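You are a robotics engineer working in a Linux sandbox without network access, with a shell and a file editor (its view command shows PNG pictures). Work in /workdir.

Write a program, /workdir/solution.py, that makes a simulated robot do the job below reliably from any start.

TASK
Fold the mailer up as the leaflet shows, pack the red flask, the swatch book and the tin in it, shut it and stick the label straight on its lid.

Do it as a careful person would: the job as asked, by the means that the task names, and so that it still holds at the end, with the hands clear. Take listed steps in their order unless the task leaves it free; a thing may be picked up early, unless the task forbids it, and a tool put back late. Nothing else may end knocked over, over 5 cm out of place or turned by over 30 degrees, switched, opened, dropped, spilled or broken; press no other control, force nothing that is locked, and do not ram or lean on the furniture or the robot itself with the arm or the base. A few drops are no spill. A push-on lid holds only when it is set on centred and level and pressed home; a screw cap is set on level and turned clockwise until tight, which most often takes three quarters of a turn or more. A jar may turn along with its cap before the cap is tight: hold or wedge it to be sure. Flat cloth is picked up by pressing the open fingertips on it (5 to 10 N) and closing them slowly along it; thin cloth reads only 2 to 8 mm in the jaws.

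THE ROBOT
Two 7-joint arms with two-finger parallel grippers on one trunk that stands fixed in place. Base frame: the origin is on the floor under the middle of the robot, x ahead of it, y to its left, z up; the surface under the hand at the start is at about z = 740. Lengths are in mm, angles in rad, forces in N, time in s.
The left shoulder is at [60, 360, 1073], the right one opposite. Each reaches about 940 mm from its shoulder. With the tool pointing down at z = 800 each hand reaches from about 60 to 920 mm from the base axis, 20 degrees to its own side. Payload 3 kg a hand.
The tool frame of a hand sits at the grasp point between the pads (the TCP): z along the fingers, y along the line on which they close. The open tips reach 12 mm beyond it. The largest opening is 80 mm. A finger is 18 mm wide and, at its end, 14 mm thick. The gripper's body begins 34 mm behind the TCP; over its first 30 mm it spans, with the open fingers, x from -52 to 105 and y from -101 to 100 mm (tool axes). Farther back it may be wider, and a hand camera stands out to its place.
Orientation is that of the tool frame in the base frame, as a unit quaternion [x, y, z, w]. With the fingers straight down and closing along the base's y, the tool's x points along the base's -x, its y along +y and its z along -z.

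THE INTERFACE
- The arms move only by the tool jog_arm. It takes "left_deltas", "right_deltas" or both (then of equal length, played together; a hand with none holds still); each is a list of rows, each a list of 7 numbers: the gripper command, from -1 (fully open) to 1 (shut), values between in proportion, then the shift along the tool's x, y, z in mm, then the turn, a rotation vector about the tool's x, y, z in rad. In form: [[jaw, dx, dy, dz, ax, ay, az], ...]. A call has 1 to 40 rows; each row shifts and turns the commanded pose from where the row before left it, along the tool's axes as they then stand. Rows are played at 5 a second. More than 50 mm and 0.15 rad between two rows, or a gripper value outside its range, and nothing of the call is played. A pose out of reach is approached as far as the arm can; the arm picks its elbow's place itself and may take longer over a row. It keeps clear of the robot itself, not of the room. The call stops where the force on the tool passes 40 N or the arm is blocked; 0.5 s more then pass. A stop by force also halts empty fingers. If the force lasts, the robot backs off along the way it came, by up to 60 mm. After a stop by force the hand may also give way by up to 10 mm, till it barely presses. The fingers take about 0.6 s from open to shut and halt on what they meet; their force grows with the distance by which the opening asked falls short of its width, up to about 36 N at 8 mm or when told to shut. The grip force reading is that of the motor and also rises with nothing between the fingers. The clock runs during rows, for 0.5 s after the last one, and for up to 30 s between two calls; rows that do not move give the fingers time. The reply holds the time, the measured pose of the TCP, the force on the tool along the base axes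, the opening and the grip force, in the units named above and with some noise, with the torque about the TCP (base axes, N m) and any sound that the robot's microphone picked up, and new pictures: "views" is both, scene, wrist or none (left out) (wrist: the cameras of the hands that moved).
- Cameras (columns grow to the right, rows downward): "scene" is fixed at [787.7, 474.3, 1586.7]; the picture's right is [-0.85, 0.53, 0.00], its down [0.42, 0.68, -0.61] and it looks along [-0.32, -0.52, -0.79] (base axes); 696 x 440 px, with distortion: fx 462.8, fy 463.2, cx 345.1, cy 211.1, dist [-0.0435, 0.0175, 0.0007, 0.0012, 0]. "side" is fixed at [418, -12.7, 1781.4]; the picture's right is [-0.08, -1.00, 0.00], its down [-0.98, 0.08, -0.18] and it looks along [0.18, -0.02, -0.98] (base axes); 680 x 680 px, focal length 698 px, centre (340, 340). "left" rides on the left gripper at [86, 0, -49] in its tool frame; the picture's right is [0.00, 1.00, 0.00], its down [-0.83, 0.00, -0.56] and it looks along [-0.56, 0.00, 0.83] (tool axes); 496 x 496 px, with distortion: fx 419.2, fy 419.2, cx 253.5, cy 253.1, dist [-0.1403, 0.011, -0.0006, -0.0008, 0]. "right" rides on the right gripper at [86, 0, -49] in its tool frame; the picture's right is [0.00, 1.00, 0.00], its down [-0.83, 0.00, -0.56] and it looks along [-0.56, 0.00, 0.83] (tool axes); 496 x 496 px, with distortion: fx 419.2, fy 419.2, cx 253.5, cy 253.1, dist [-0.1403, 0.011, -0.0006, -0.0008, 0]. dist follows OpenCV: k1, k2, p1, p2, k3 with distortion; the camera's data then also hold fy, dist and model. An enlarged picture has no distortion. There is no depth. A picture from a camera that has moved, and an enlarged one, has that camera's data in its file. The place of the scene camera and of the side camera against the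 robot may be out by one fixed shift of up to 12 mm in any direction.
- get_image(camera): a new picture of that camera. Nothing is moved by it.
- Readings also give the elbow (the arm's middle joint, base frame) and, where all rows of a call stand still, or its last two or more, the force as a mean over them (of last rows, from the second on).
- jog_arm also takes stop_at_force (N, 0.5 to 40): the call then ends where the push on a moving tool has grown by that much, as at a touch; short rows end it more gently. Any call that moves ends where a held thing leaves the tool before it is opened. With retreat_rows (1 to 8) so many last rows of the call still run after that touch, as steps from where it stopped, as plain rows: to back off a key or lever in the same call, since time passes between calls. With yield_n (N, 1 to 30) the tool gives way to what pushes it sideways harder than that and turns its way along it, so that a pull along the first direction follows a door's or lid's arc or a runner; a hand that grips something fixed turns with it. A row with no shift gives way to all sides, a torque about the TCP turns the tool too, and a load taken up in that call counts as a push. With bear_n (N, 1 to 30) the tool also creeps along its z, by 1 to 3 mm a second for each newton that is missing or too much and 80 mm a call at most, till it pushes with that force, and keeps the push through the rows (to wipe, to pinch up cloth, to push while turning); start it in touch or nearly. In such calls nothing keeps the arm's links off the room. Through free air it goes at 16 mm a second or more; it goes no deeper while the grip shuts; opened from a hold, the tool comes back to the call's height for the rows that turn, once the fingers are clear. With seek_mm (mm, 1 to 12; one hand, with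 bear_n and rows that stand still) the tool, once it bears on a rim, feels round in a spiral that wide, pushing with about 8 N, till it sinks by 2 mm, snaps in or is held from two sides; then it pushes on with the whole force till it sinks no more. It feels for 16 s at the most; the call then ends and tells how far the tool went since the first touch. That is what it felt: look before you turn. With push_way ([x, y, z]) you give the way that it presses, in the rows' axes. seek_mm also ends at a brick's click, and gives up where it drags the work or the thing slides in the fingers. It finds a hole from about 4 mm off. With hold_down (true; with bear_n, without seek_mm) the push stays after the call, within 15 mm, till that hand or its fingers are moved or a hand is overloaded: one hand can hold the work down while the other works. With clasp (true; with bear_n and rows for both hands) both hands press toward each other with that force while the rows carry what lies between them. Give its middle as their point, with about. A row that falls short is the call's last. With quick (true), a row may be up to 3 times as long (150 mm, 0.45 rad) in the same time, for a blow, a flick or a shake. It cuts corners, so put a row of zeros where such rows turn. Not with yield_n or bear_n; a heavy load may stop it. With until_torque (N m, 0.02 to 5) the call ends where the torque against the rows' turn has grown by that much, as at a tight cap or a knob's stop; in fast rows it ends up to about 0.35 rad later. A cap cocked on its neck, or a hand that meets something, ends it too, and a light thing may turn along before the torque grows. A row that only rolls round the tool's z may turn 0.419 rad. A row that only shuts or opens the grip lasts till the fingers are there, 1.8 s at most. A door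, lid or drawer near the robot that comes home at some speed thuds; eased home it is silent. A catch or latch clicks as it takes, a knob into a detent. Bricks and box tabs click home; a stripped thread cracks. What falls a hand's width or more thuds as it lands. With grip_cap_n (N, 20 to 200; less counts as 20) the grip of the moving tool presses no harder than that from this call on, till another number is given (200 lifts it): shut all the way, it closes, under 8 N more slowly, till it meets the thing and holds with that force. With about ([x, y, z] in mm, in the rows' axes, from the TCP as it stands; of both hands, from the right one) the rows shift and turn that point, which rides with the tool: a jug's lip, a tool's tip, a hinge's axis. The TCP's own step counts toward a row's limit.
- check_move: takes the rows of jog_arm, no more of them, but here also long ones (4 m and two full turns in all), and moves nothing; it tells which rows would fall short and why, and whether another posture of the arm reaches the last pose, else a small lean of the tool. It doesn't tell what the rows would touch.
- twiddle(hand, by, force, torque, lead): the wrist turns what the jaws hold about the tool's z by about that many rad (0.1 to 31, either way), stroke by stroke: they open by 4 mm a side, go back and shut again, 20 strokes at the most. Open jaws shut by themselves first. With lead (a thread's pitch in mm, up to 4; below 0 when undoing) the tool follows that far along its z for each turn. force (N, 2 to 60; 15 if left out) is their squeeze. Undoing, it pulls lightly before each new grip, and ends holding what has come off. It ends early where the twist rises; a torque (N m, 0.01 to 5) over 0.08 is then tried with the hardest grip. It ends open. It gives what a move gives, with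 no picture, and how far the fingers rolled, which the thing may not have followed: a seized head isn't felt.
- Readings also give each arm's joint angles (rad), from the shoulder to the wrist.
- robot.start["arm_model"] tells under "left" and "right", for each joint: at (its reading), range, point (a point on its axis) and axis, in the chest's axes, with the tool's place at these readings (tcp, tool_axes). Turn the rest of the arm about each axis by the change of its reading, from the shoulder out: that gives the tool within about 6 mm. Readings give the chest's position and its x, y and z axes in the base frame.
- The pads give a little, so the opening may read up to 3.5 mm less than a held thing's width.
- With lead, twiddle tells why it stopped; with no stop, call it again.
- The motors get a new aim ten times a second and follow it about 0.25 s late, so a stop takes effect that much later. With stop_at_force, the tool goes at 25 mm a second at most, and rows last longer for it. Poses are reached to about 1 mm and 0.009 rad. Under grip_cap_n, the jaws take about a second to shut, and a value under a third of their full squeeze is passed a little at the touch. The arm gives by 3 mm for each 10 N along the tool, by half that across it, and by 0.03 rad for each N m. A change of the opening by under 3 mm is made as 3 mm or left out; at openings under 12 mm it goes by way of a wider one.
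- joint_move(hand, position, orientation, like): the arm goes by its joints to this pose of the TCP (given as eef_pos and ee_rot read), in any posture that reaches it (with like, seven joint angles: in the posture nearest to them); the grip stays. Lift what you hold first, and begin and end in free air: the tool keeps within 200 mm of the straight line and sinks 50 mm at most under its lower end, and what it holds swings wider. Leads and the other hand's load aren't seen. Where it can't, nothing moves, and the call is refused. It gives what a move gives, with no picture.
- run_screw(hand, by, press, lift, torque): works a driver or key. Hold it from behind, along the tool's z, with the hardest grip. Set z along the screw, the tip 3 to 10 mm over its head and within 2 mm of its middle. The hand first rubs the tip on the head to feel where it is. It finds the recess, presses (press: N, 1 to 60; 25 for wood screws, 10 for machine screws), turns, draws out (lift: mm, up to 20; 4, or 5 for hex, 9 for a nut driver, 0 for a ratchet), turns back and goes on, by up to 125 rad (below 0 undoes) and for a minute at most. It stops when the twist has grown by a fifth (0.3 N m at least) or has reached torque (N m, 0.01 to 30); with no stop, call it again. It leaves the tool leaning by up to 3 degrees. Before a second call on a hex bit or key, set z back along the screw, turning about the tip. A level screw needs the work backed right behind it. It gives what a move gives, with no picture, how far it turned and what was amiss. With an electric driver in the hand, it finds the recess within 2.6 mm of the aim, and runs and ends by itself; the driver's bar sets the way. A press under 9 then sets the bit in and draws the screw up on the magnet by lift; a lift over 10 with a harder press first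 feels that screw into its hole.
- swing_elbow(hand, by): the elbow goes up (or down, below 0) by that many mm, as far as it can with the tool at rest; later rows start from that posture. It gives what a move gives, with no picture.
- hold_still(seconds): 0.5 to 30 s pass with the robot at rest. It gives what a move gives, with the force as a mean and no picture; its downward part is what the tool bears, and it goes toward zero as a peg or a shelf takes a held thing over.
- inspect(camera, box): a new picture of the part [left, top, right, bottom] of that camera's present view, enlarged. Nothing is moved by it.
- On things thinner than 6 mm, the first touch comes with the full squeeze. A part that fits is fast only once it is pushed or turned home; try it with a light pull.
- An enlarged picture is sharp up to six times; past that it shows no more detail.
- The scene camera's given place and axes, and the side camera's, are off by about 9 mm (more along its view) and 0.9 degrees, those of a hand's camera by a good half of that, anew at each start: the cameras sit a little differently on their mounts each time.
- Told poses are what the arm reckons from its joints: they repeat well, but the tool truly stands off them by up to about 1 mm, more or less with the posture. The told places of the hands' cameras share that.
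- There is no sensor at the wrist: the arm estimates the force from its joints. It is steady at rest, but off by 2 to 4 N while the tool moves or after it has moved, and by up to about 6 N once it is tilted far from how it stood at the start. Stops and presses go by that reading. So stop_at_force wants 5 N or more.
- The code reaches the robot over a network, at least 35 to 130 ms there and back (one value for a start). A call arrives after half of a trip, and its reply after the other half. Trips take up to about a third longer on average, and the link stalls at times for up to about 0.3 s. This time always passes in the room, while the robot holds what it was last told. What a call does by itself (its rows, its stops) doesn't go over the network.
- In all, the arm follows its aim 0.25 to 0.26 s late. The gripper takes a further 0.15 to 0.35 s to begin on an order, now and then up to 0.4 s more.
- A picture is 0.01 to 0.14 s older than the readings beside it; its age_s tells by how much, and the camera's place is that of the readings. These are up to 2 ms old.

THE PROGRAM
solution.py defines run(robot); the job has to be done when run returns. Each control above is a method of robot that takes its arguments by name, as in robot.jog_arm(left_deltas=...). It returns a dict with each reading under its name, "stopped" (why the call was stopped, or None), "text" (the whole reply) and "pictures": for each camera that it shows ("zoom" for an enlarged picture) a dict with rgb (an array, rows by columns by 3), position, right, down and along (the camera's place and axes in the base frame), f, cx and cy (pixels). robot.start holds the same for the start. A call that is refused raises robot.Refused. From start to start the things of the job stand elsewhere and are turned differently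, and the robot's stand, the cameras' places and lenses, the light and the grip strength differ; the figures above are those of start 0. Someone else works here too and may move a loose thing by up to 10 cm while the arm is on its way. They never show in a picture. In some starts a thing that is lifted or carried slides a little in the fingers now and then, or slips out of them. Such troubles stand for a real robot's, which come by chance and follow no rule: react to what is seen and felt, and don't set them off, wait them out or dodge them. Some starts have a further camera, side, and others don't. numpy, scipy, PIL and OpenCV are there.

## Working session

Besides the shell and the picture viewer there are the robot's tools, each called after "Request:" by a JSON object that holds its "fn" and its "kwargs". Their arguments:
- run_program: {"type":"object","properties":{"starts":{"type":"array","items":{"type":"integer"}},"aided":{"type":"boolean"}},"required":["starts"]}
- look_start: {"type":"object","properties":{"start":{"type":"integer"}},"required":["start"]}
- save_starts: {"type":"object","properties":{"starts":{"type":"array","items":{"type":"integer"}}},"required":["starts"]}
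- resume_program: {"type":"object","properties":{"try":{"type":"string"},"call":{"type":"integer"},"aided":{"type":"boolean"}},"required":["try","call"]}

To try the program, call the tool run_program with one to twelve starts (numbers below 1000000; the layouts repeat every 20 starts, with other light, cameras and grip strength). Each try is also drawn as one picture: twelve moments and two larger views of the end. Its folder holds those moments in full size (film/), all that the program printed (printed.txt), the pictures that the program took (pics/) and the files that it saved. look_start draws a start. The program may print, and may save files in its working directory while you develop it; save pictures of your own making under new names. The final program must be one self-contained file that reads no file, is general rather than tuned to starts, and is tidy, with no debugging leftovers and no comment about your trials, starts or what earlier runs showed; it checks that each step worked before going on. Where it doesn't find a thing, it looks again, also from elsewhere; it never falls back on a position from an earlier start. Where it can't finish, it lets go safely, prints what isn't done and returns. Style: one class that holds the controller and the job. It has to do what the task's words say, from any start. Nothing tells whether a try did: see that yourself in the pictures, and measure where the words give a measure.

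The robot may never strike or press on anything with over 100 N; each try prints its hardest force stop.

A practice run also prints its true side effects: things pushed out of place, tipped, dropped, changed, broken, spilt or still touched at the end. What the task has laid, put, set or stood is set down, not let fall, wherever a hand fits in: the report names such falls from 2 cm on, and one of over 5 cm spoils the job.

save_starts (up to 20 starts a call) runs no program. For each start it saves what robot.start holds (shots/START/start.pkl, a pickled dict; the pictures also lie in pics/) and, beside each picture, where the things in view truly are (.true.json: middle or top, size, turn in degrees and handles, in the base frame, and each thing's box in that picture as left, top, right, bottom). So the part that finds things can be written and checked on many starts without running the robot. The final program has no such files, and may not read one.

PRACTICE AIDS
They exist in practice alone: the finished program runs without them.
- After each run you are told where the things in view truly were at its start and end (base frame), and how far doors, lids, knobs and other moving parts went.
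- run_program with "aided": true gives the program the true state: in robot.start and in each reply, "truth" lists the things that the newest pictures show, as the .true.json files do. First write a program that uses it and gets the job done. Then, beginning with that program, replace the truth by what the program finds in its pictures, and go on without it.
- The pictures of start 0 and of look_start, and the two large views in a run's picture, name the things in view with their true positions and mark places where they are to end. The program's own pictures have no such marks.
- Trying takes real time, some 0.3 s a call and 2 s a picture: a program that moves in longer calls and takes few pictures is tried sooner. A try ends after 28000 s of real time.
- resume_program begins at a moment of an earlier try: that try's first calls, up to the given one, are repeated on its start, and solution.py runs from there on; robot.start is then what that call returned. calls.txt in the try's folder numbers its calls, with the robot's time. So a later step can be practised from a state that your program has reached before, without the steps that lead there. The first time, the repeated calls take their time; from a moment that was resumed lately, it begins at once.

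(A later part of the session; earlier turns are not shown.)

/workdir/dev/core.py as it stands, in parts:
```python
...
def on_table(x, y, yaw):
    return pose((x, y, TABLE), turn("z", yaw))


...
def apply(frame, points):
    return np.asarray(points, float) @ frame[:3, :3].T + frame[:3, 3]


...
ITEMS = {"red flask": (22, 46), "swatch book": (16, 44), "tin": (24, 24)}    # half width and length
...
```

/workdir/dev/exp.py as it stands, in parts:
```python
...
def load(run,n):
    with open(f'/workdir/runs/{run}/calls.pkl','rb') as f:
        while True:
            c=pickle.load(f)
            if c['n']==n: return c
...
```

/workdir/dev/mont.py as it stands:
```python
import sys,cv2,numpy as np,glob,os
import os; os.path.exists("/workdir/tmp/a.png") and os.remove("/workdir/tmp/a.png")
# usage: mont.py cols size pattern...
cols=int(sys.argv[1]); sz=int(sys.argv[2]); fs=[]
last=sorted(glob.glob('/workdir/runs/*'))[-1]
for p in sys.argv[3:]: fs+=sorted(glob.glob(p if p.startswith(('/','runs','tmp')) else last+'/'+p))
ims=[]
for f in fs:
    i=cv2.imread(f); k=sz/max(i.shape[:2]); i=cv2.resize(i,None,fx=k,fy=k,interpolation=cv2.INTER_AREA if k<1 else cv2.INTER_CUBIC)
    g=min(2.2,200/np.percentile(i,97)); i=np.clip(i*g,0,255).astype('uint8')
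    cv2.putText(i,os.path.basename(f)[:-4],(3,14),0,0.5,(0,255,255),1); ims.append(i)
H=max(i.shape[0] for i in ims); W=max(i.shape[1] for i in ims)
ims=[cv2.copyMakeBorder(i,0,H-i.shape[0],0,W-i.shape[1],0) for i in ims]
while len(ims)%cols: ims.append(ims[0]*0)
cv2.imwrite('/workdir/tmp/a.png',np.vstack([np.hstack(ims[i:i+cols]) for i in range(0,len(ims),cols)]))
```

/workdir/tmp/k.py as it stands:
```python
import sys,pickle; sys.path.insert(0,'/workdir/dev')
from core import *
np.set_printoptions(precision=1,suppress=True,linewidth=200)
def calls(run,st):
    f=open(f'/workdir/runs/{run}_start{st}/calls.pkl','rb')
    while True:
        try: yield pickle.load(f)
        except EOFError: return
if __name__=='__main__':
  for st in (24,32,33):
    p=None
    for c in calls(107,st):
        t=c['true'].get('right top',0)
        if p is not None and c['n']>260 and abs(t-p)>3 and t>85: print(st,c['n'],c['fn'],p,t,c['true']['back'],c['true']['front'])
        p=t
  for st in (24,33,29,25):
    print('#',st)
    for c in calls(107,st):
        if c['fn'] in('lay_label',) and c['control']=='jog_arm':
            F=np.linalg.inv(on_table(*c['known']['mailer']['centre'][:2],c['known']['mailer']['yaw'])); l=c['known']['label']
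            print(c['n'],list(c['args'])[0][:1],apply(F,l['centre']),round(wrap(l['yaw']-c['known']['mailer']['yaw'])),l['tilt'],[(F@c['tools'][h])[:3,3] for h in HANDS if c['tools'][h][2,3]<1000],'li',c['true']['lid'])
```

View /workdir/tmp/a.png

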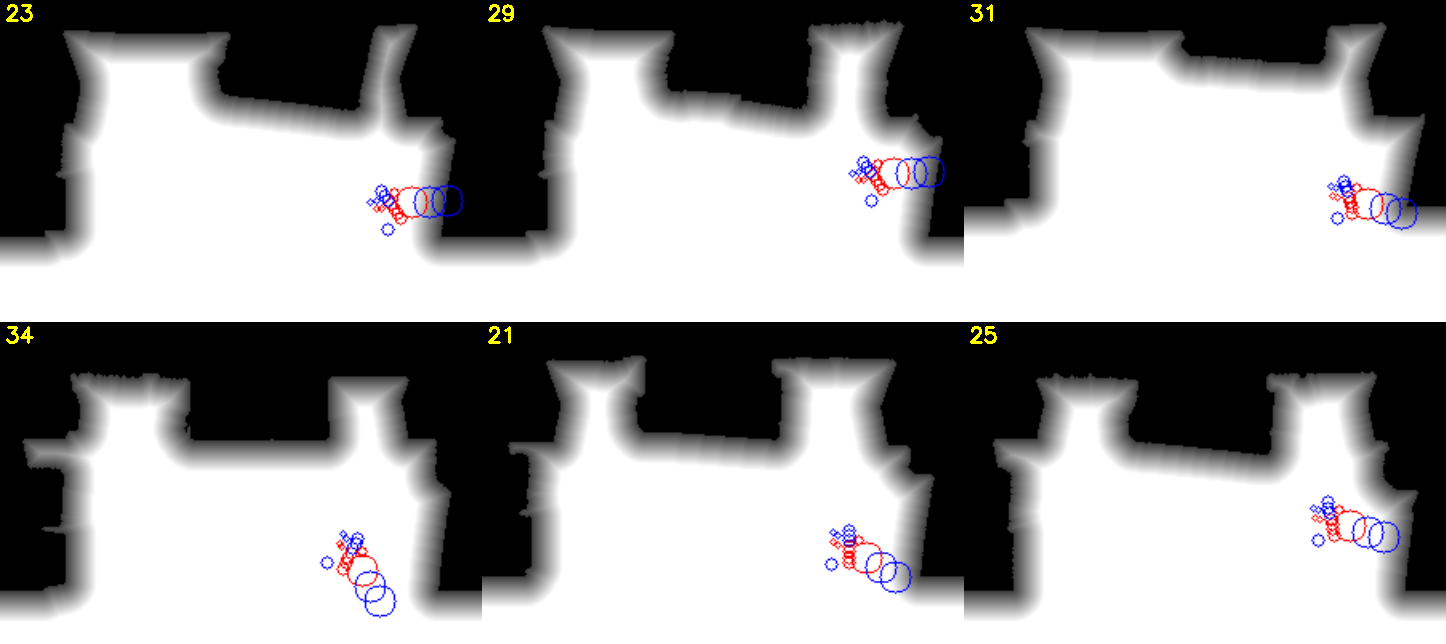

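```bash
cd /workdir; cat > tmp/k2.py <<'E'
import sys; sys.path.insert(0,'/workdir/tmp')
from k import *
for st in (25,31,36,23,24,26,28,29,32,33,34):
    C=list(calls(107,st))
    for c in ([c for c in C if c['fn']=='shut'][0],[c for c in C if c['fn']=='shut'][-3],C[-1]):
        K=c['known']; F=np.linalg.inv(on_table(*K['mailer']['centre'][:2],K['mailer']['yaw']))
        print(st,c['n'],*[f"{apply(F,K[n]['centre']).round()} {(K[n]['yaw']-K['mailer']['yaw']+90)%180-90:.0f} t{K[n]['tilt']}" for n in ITEMS],'wings %.1f %.1f lid %.1f'%(c['true']['left wing'],c['true']['right wing'],c['true']['lid']))
E
python tmp/k2.py; python - <<'E'
import json
for t in json.load(open('/workdir/shots/0/pics/000_scene.true.json')) if 1 else []:
    if t['name'] in('red flask','swatch book','tin','mailer inside'): print(t)
E
ls shots/0 shots/0/pics
```

```text
25 519 [-53.  -1.  12.] 0 t0 [47.  2. 11.] 0 t0 [  1. -13.  12.] 80 t0 wings 98.0 94.1 lid -13.5
25 530 [-50.   0.  12.] 0 t0 [47.  2. 11.] 0 t0 [  1. -12.  12.] 79 t0 wings 101.1 94.1 lid 79.1
25 576 [-51.   0.  12.] 1 t0 [48.  1. 11.] 1 t0 [  1. -12.  12.] 80 t0 wings 97.8 94.0 lid 91.5
31 487 [-51.   4.  12.] -8 t0 [50.  1. 11.] 1 t0 [  4. -10.  12.] -40 t0 wings 99.1 95.1 lid -12.0
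31 498 [-49.   4.  12.] -7 t0 [50.  1. 11.] 1 t0 [  3. -11.  12.] -39 t0 wings 102.2 95.0 lid 79.9
31 557 [-47.   5.  12.] -7 t0 [51.  2. 11.] 1 t0 [ 4. -9. 12.] -39 t0 wings 98.0 95.0 lid 91.5
36 473 [-52.   5.  12.] -7 t0 [49.  2. 11.] 1 t0 [  3. -10.  12.] -7 t0 wings 97.9 95.4 lid -14.4
36 484 [-49.   4.  12.] -6 t0 [50.  2. 11.] 1 t0 [  4. -10.  12.] -7 t0 wings 101.0 95.4 lid 79.4
36 555 [-49.   4.  12.] -6 t0 [50.  2. 11.] 1 t0 [  4. -10.  12.] -7 t0 wings 97.5 95.3 lid 91.5
23 484 [-50.   2.  12.] -7 t0 [51.  1. 11.] 0 t0 [  4. -11.  12.] 60 t0 wings 96.9 94.6 lid -12.3
23 495 [-50.   2.  12.] -8 t0 [51. -0. 11.] -1 t0 [  4. -12.  12.] 60 t0 wings 95.7 94.5 lid 88.4
23 526 [-50.   2.  12.] -8 t0 [51. -0. 11.] -1 t0 [  4. -12.  12.] 60 t0 wings 95.7 94.5 lid 88.4
24 486 [-51.   0.  12.] 0 t0 [49.  1. 11.] 1 t0 [  4. -11.  12.] -75 t0 wings 96.1 95.7 lid -13.1
24 497 [-51.   0.  12.] 0 t0 [49.  1. 11.] 1 t0 [  4. -11.  12.] -75 t0 wings 96.0 95.7 lid 89.8
24 568 [-51.   0.  12.] 0 t0 [49.  1. 11.] 0 t0 [  3. -12.  12.] -76 t0 wings 96.0 95.6 lid 91.5
26 494 [-51.   1.  12.] -5 t0 [50.  1. 11.] 1 t0 [  1. -13.  12.] -89 t0 wings 96.7 95.8 lid -13.5
26 505 [-51.   1.  12.] -5 t0 [50.  1. 11.] 1 t0 [  1. -13.  12.] -89 t0 wings 96.1 95.7 lid 88.6
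26 564 [-49.   1.  12.] -6 t0 [52.  0. 11.] 0 t0 [  2. -13.  12.] -90 t0 wings 96.0 95.7 lid 91.5
28 534 [-50.  -2.  12.] 0 t0 [50. -0. 11.] 0 t0 [  4. -12.  12.] -20 t0 wings 96.2 95.4 lid -15.5
28 545 [-50.  -2.  12.] 0 t0 [50. -0. 11.] 0 t0 [  4. -12.  12.] -20 t0 wings 96.0 95.4 lid 89.9
28 591 [-49.  -2.  12.] 0 t0 [51. -1. 11.] 0 t0 [  5. -12.  12.] -20 t0 wings 96.0 95.3 lid 91.3
29 506 [-51.   2.  12.] -7 t0 [54. -1. 11.] 0 t0 [  4. -13.  12.] -56 t0 wings 96.7 95.6 lid -13.0
29 517 [-52.   2.  12.] -7 t0 [53. -1. 11.] -1 t0 [  3. -13.  12.] -56 t0 wings 95.1 95.5 lid 88.3
29 565 [-51.   1.  12.] -6 t0 [54. -1. 11.] 0 t0 [  3. -13.  12.] -56 t0 wings 95.0 95.5 lid 91.5
32 532 [-51.  -2.  12.] 0 t0 [49. -0. 11.] 0 t0 [  3. -13.  12.] -50 t0 wings 97.8 94.9 lid -14.6
32 543 [-51.  -2.  12.] 0 t0 [49. -0. 11.] 0 t0 [  3. -13.  12.] -50 t0 wings 97.7 94.9 lid 88.7
32 614 [-51.  -1.  12.] 0 t0 [49.  1. 11.] 0 t0 [  3. -12.  12.] -50 t0 wings 97.6 94.8 lid 91.5
33 494 [-50.   3.  12.] -8 t0 [49.  1. 11.] 0 t0 [  3. -11.  12.] -78 t0 wings 99.6 92.9 lid -12.0
33 505 [-50.   3.  12.] -8 t0 [49.  1. 11.] 0 t0 [  3. -11.  12.] -78 t0 wings 96.3 92.8 lid 89.7
33 576 [-50.   3.  12.] -7 t0 [50.  1. 11.] 1 t0 [  3. -11.  12.] -78 t0 wings 96.2 92.8 lid 91.4
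34 558 [-50.   0.  12.] 0 t0 [49.  2. 11.] 0 t0 [  3. -11.  12.] -37 t0 wings 97.3 94.3 lid -13.8
34 569 [-50.   0.  12.] 1 t0 [50.  3. 11.] 1 t0 [  4. -11.  12.] -36 t0 wings 97.2 94.3 lid 89.0
34 618 [-50.   0.  12.] 0 t0 [50.  2. 11.] 1 t0 [  4. -11.  12.] -36 t0 wings 97.2 94.3 lid 91.5
shots/0:
pics
start.pkl

shots/0/pics:
000_left.json
000_left.png
000_left.true.json
000_right.json
000_right.png
000_right.true.json
000_scene.json
000_scene.png
000_scene.true.json
000_side.json
000_side.png
000_side.true.jsonTraceback (most recent call last):
  File "<stdin>", line 3, in <module>
TypeError: string indices must be integers, not 'str'
```

```bash
cd /workdir; sed -n '/== 2/,$p' runs/107_start21/log.txt | cut -c1-220 | head -24; dev/T 107 21 122 131 ba,li,tu,err | cut -c1-190;  dev/T 107 21 160 172 ba,li,tu,err | cut -c1-190; python dev/mont.py 2 640 runs/107_start21/v129_trouble.jpg runs/107_start21/v171_trouble.jpg
```

```text
== 2 the back wall (call 64, t=127, 01:54)
  back ('left', array([380., -40., -26.])) 1
  spot[69] red flask 0.76 [383.5 248.  276. ] [2.5 1. ]
  aside red flask [380.  246.5 276.5] [462. 345.  90.]
  bring [402. -75. -49.] -> [380. -40. -26.] left
[95] t=191 look q=0.92  | fr=80 err [0.3 0.7 0.2]
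  edge [0.1 1.3]
  !![129] stopped in row 12 (right hand): the arm was blocked (hand on something outside); the commanded pose is now the measured one
[129] t=253 TROUBLE stopped in row 12 (right hand): the arm was blocked (hand on something outside); l:[ 1 50 51] F[ 1 -1 -3] o0 r:[  0 -37  18] F[ 0 -2  4] o80 | li=8 ba=98 fr=70 err [  0.6 -15.9  -0.8]
== 2 the back wall (call 137, t=269, 01:58)
[141] t=274 look q=0.82  | li=10 ba=53 fr=70 err [ 1.3  1.1 -0.3]
  back ('left', array([440.,  92., -37.])) 2
  bring [ 345. -108.  -27.] -> [440.  92. -37.] left
[158] t=310 look q=0.92  | li=9 ba=48 fr=80 err [0.7 0.2 0. ]
  !![171] stopped in row 4 (left hand): the force on the tool passed its limit at 40 N (the readings are from after the stop); the commanded pose is now the measured one
[171] t=332 TROUBLE stopped in row 4 (left hand): the force on the tool passed its limit at 40 N (th l:[  0 221  27] F[ 0 -2 -2] o9 r:[  0 -35  18] F[-2  0  2] o80 | li=9 ba=48 fr=70 err [0.1 1.  0. ]
[180] t=348 END | li=9 ba=48 fr=70 err [0.1 1.  0. ]
{'red flask': ([465.0, 345.0, 749.0], 91.0, 0), 'swatch book': ([419.0, 427.0, 748.0], -93.0, 0), 'tin': ([582.0, 222.0, 749.0], 32.0, 0), 'label': ([436.0, -345.0, 815.0], -89.0, 0)}
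[122] feel:872 l:[0 283 14] F[1 5 -3] o0 r:[0 -36 17] F[2 0 26] o80 err [0.7 -0.2 0.2] g 230
[123] fold_back:1588 l:[0 235 136] F[0 3 -3] o0 r:[0 -36 17] F[2 -1 26] o80 tu=6 li=34 ba=10 err [0.7 -0.2 0.2] g 216
[124] fold_back:1589 l:[1 295 55] F[0 -1 -2] o0 r:[0 -36 17] F[2 -1 26] o80 li=12 err [0.7 -0.2 0.2] g 251
[125] fold_back:1591 l:[-1 21 188] F[0 -1 -2] o0 r:[0 -36 17] F[2 0 26] o80 tu=4 li=37 ba=78 err [0.7 -0.2 0.2] g 98
[126] fold_back:1593 l:[0 251 120] F[0 -2 -1] o0 r:[0 -36 17] F[2 -2 26] o80 li=17 ba=34 err [0.7 -0.2 0.2] g 300
[127] fold_back:1594 l:[0 252 37] F[0 -3 -4] o0 r:[0 -36 17] F[2 -2 27] o80 li=17 ba=34 err [0.7 -0.2 0.2] g 296
[128] fold_back:1595 l:[0 81 55] F[0 1 -3] o0 r:[0 -36 17] F[2 0 26] o80 li=22 ba=79 err [0.7 -0.2 0.2] g 131
[129] fold_back:1596 l:[1 50 51] F[1 -1 -3] o0 r:[0 -37 18] F[0 -2 4] o80 li=8 ba=98 err [0.6 -15.9 -0.8] g 101
[130] l:[1 50 51] F[1 -1 -3] o0 r:[0 -37 18] F[0 -2 4] o80 li=8 ba=97 err [0.6 -15.9 -0.8] get gap 101
[131] withdraw:896 l:[1 63 77] F[1 -3 -1] o0 r:[0 -37 18] F[0 -1 3] o80 li=11 ba=86 err [0.6 -15.9 -0.8] g 117
[160] park:881 li=9 ba=48 err [0.7 0.2 0. ] joi gap 531
travel left strain 1 off 0.7 0.006 [-0.2 -0.3 -0.1 2.5 -0. 0.9 -0.3]
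[161] approach:1081 li=9 ba=48 err [0.7 0.2 0. ] joi gap 295
[162] approach:1081 r:[0 -25 99] F[-2 1 2] o80 li=9 ba=48 err [0.7 0.2 0. ] g 291
travel right strain 7 off 0.7 0.005 [0.8 0.4 0.1 2.4 -0. -0.1 -0.1]
[163] approach:1082 r:[0 -25 99] F[-2 1 2] o80 li=9 ba=48 err [0.7 0.2 0. ] get gap 291
[164] fold_back:1580 r:[0 -15 30] F[-2 1 1] o80 li=9 ba=48 err [0.7 0.2 0. ] g 286
[165] approach:1081 r:[1 -15 30] F[-2 0 1] o80 li=9 ba=48 err [0.7 0.2 0. ] joi gap 286
[166] approach:1081 l:[1 295 72] F[0 -3 -2] o0 r:[0 -15 30] F[-1 1 1] o80 li=9 ba=48 err [0.7 0.2 0. ] g 204
travel left strain 8 off 1.0 0.002 [0. 0.5 0. 2.2 -0. 0.5 -0.6]
[167] approach:1082 l:[1 295 72] F[0 -3 -2] o0 r:[0 -15 30] F[-1 1 1] o80 li=9 ba=48 err [0.7 0.2 0. ] get gap 204
[168] fold_back:1582 l:[0 295 72] F[0 -2 -2] o0 r:[0 -36 23] F[-1 1 1] o80 li=9 ba=48 err [0.7 0.2 0. ] g 225
[169] fold_back:1583 l:[0 295 72] F[0 -2 -2] o0 r:[0 -35 17] F[-4 -4 19] o80 li=9 ba=48 err [0.1 1. 0. ] g 228
[170] fold_back:1594 l:[1 252 38] F[0 -2 -2] o0 r:[0 -35 17] F[-4 -4 19] o80 li=9 ba=48 err [0.1 1. 0. ] g 284
[171] fold_back:1595 l:[0 221 27] F[0 -2 -2] o9 r:[0 -35 18] F[-2 0 2] o80 li=9 ba=48 err [0.1 1. 0. ] g 253
[172] l:[0 221 27] F[0 -2 -2] o9 r:[0 -35 18] F[-2 0 2] o80 li=9 ba=48 err [0.1 1. 0. ] get gap 253
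```

View /workdir/tmp/a.png

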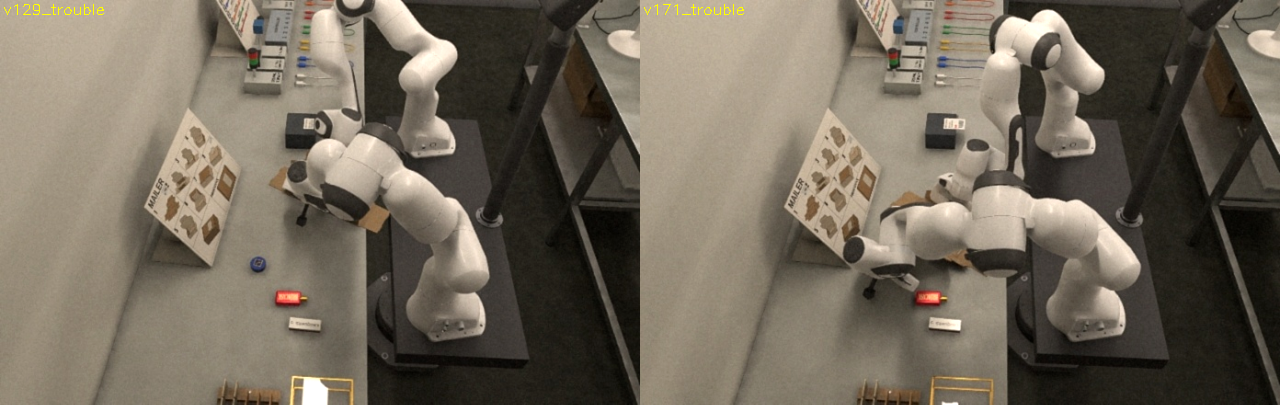

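```bash
cd /workdir; wc -l src/*.py; cat src/10_head.py src/15_const.py src/20_geom.py
```

```text
    35 src/10_head.py
    29 src/15_const.py
    94 src/20_geom.py
    68 src/30_model.py
    51 src/35_things.py
    71 src/40_zones.py
   242 src/45_poses.py
   313 src/50_motion.py
   186 src/60_see.py
    87 src/65_things.py
    81 src/70_plan.py
   180 src/75_items.py
   284 src/80_fold.py
   199 src/85_close.py
    46 src/90_job.py
  1966 total
"""Folds a roll-end mailer, packs three things in it, shuts it and labels it.

Lengths are in mm and angles in degrees.  The mailer's frame lies on the table under the middle
of its floor, with X to the right and Y toward the lid.
"""
import contextlib
import itertools
import re

import cv2
import numpy as np
from scipy import ndimage
from scipy.spatial import cKDTree
from scipy.spatial.distance import cdist
from scipy.spatial.transform import Rotation

HANDS = ("left", "right")
OTHER = {"left": "right", "right": "left"}
SIDE = {"left": -1, "right": 1}        # the side of the mailer, along its X, where a hand works
TABLE = 740.0
TRAVEL_HEIGHT = TABLE + 265            # fingertips pass over the open lid from here up
ROBOT_FRONT = 178                      # nearer to the robot than this, fingertips keep off the table's level
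LOOK_LIMIT = 290                       # nearer to the robot than this, a raised hand meets its head
CRAMPED = 335                          # nearer to its shoulder than this, an arm can hardly hold its hand upright
STRETCHED = 0.5                        # rad at which the elbow joint counts as straight
CAMERA_AT = (86, 0, -49)               # hand camera in the tool frame
CAMERA_TILT = 34.26                    # angle between its view and the fingers
CANVAS = 560                           # pixels across a picture once it is freed of distortion
CARD = 3.0                             # thickness of the mailer's card
CARD_HUE = 0.21                        # its excess of red over blue, as a share of both
TIP = 12                               # the fingertips reach this far beyond the tool's origin

# Joint angles of an arm with its hand held down before it, with the elbow from far out to far in.
ELBOWS = [(1.14, -1.09, -1.23, 2.38, -1.00, 1.44, 0.43), (0.50, -0.38, -0.79, 2.46, -0.32, 0.97, -0.07),
          (-0.51, -0.27, 0.19, 2.47, 0.06, 0.93, -0.37), (-1.45, -0.56, 1.07, 2.44, 0.56, 1.06, -0.75)]
# Rods (end, end, radius) that fill a hand, in the tool frame.
HAND_RODS = [((0, -72, -62), (0, 72, -62), 31), ((88, 0, -62), (30, 0, -90), 20),
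             ((0, -65, -125), (0, 65, -125), 26), ((0, 0, 0), (0, 0, -40), 14)]


def box_outline(x0, x1, y0, y1):
    return [(x0, y0), (x1, y0), (x1, y1), (x0, y1)]


# The mailer's panels: parent, a point of the crease, the way out from the crease, and the outline.
PANELS = {
    "floor": (None, (0, 0), (0, 1), box_outline(-93.25, 93.25, -56.5, 56.5)),
    "front": ("floor", (0, -56.5), (0, -1), box_outline(-90.5, 90.5, -111.5, -56.5)),
    "back": ("floor", (0, 56.5), (0, 1), box_outline(-90.5, 90.5, 56.5, 111.5)),
    "lid": ("back", (0, 111.5), (0, 1), box_outline(-82.5, 82.5, 111.5, 221)),
    "tuck": ("lid", (0, 221), (0, 1), [(-77.5, 221), (77.5, 221), (77.5, 251), (72.2, 263.7),
                                       (59.5, 269.5), (-59.5, 269.5), (-72.2, 263.7), (-77.5, 251)]),
}
EAR = [(90.5, 59), (142.5, 59), (142.5, 93), (118, 107.6), (90.5, 109.5)]
WING = [(82.5, 114), (95, 118), (108, 127.5), (121, 147), (128, 162), (128, 199), (82.5, 214)]
for _hand, _s in SIDE.items():
    for _name, _parent, _x, _flip, _outline in (
            ("wing", "lid", 82.5, 1, WING), ("front ear", "front", 90.5, -1, EAR),
            ("back ear", "back", 90.5, 1, EAR), ("wall", "floor", 93.25, 1, box_outline(93.25, 148.3, -58, 58)),
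            ("top", _hand + " wall", 148.3, 1, box_outline(148.3, 155.2, -54, 54)),
            ("lining", _hand + " top", 155.2, 1, [(155.2, -54), (208.5, -50.5), (208.5, 50.5), (155.2, 54)])):
        PANELS[f"{_hand} {_name}"] = (_parent, (_s * _x, 0), (_s, 0),
                                      [(_s * x, _flip * y) for x, y in _outline])


def vec(*values):
    return np.array(values, float)


def sin(degrees):
    return np.sin(np.radians(degrees))


def cos(degrees):
    return np.cos(np.radians(degrees))


def wrap(degrees):
    return (degrees + 180) % 360 - 180


def heading(v):
    return np.degrees(np.arctan2(v[1], v[0]))


def spin(rotvec):
    return cv2.Rodrigues(np.asarray(rotvec, float))[0]


def rotvec(matrix):
    return Rotation.from_matrix(matrix).as_rotvec()


def turn(axis, degrees):
    return spin(np.radians(degrees) * np.eye(3)["xyz".index(axis)])


def pose(point=(0, 0, 0), rotation=np.eye(3)):
    matrix = np.eye(4)
    matrix[:3, :3], matrix[:3, 3] = rotation, point
    return matrix


def on_table(x, y, yaw):
    return pose((x, y, TABLE), turn("z", yaw))


def raised(frame, height):
    return pose((0, 0, height)) @ frame


def apply(frame, points):
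    return np.asarray(points, float) @ frame[:3, :3].T + frame[:3, 3]


def upright(yaw, lean=0):
    """The tool pointing down with its camera toward yaw; a lean above 0 raises the camera."""
    return turn("z", yaw) @ turn("x", 180) @ turn("y", lean)


def viewpoint(target, yaw, slant, distance):
    """The tool pose whose camera looks at target from the side yaw, slant off the vertical."""
    rotation = upright(yaw, CAMERA_TILT - slant)
    ahead = vec(*CAMERA_AT) + distance * vec(-sin(CAMERA_TILT), 0, cos(CAMERA_TILT))
    return pose(np.asarray(target) - rotation @ ahead, rotation)


def between(start, end, part):
    swing = rotvec(start[:3, :3].T @ end[:3, :3])
    return pose(start[:3, 3] + part * (end[:3, 3] - start[:3, 3]),
                start[:3, :3] @ spin(part * swing))


def ramp(keys, counts):
    """Steps from each tuple of numbers to the next; the first tuple itself is left out."""
    keys = np.array(keys, float)
    return [k for a, b, n in zip(keys, keys[1:], counts) for k in np.linspace(a, b, n + 1)[1:]]



def apart(start, end):
    """How far two poses are apart, in mm and in rad."""
    return np.linalg.norm(end[:3, 3] - start[:3, 3]), np.linalg.norm(rotvec(start[:3, :3].T @ end[:3, :3]))


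def posed(frame, path):
    """A path of steps, each a pose or a pair of a pose and an opening, brought out of a frame."""
    path = path if isinstance(path, list) else [path]
    return [(frame @ step[0], step[1]) if isinstance(step, tuple) else frame @ step for step in path]


def only_pose(step):
    return step[0] if isinstance(step, tuple) else step


def over(tool):
    """The pose raised to the travel height."""
    return raised(tool, max(0, TRAVEL_HEIGHT - tool[2, 3]))
```

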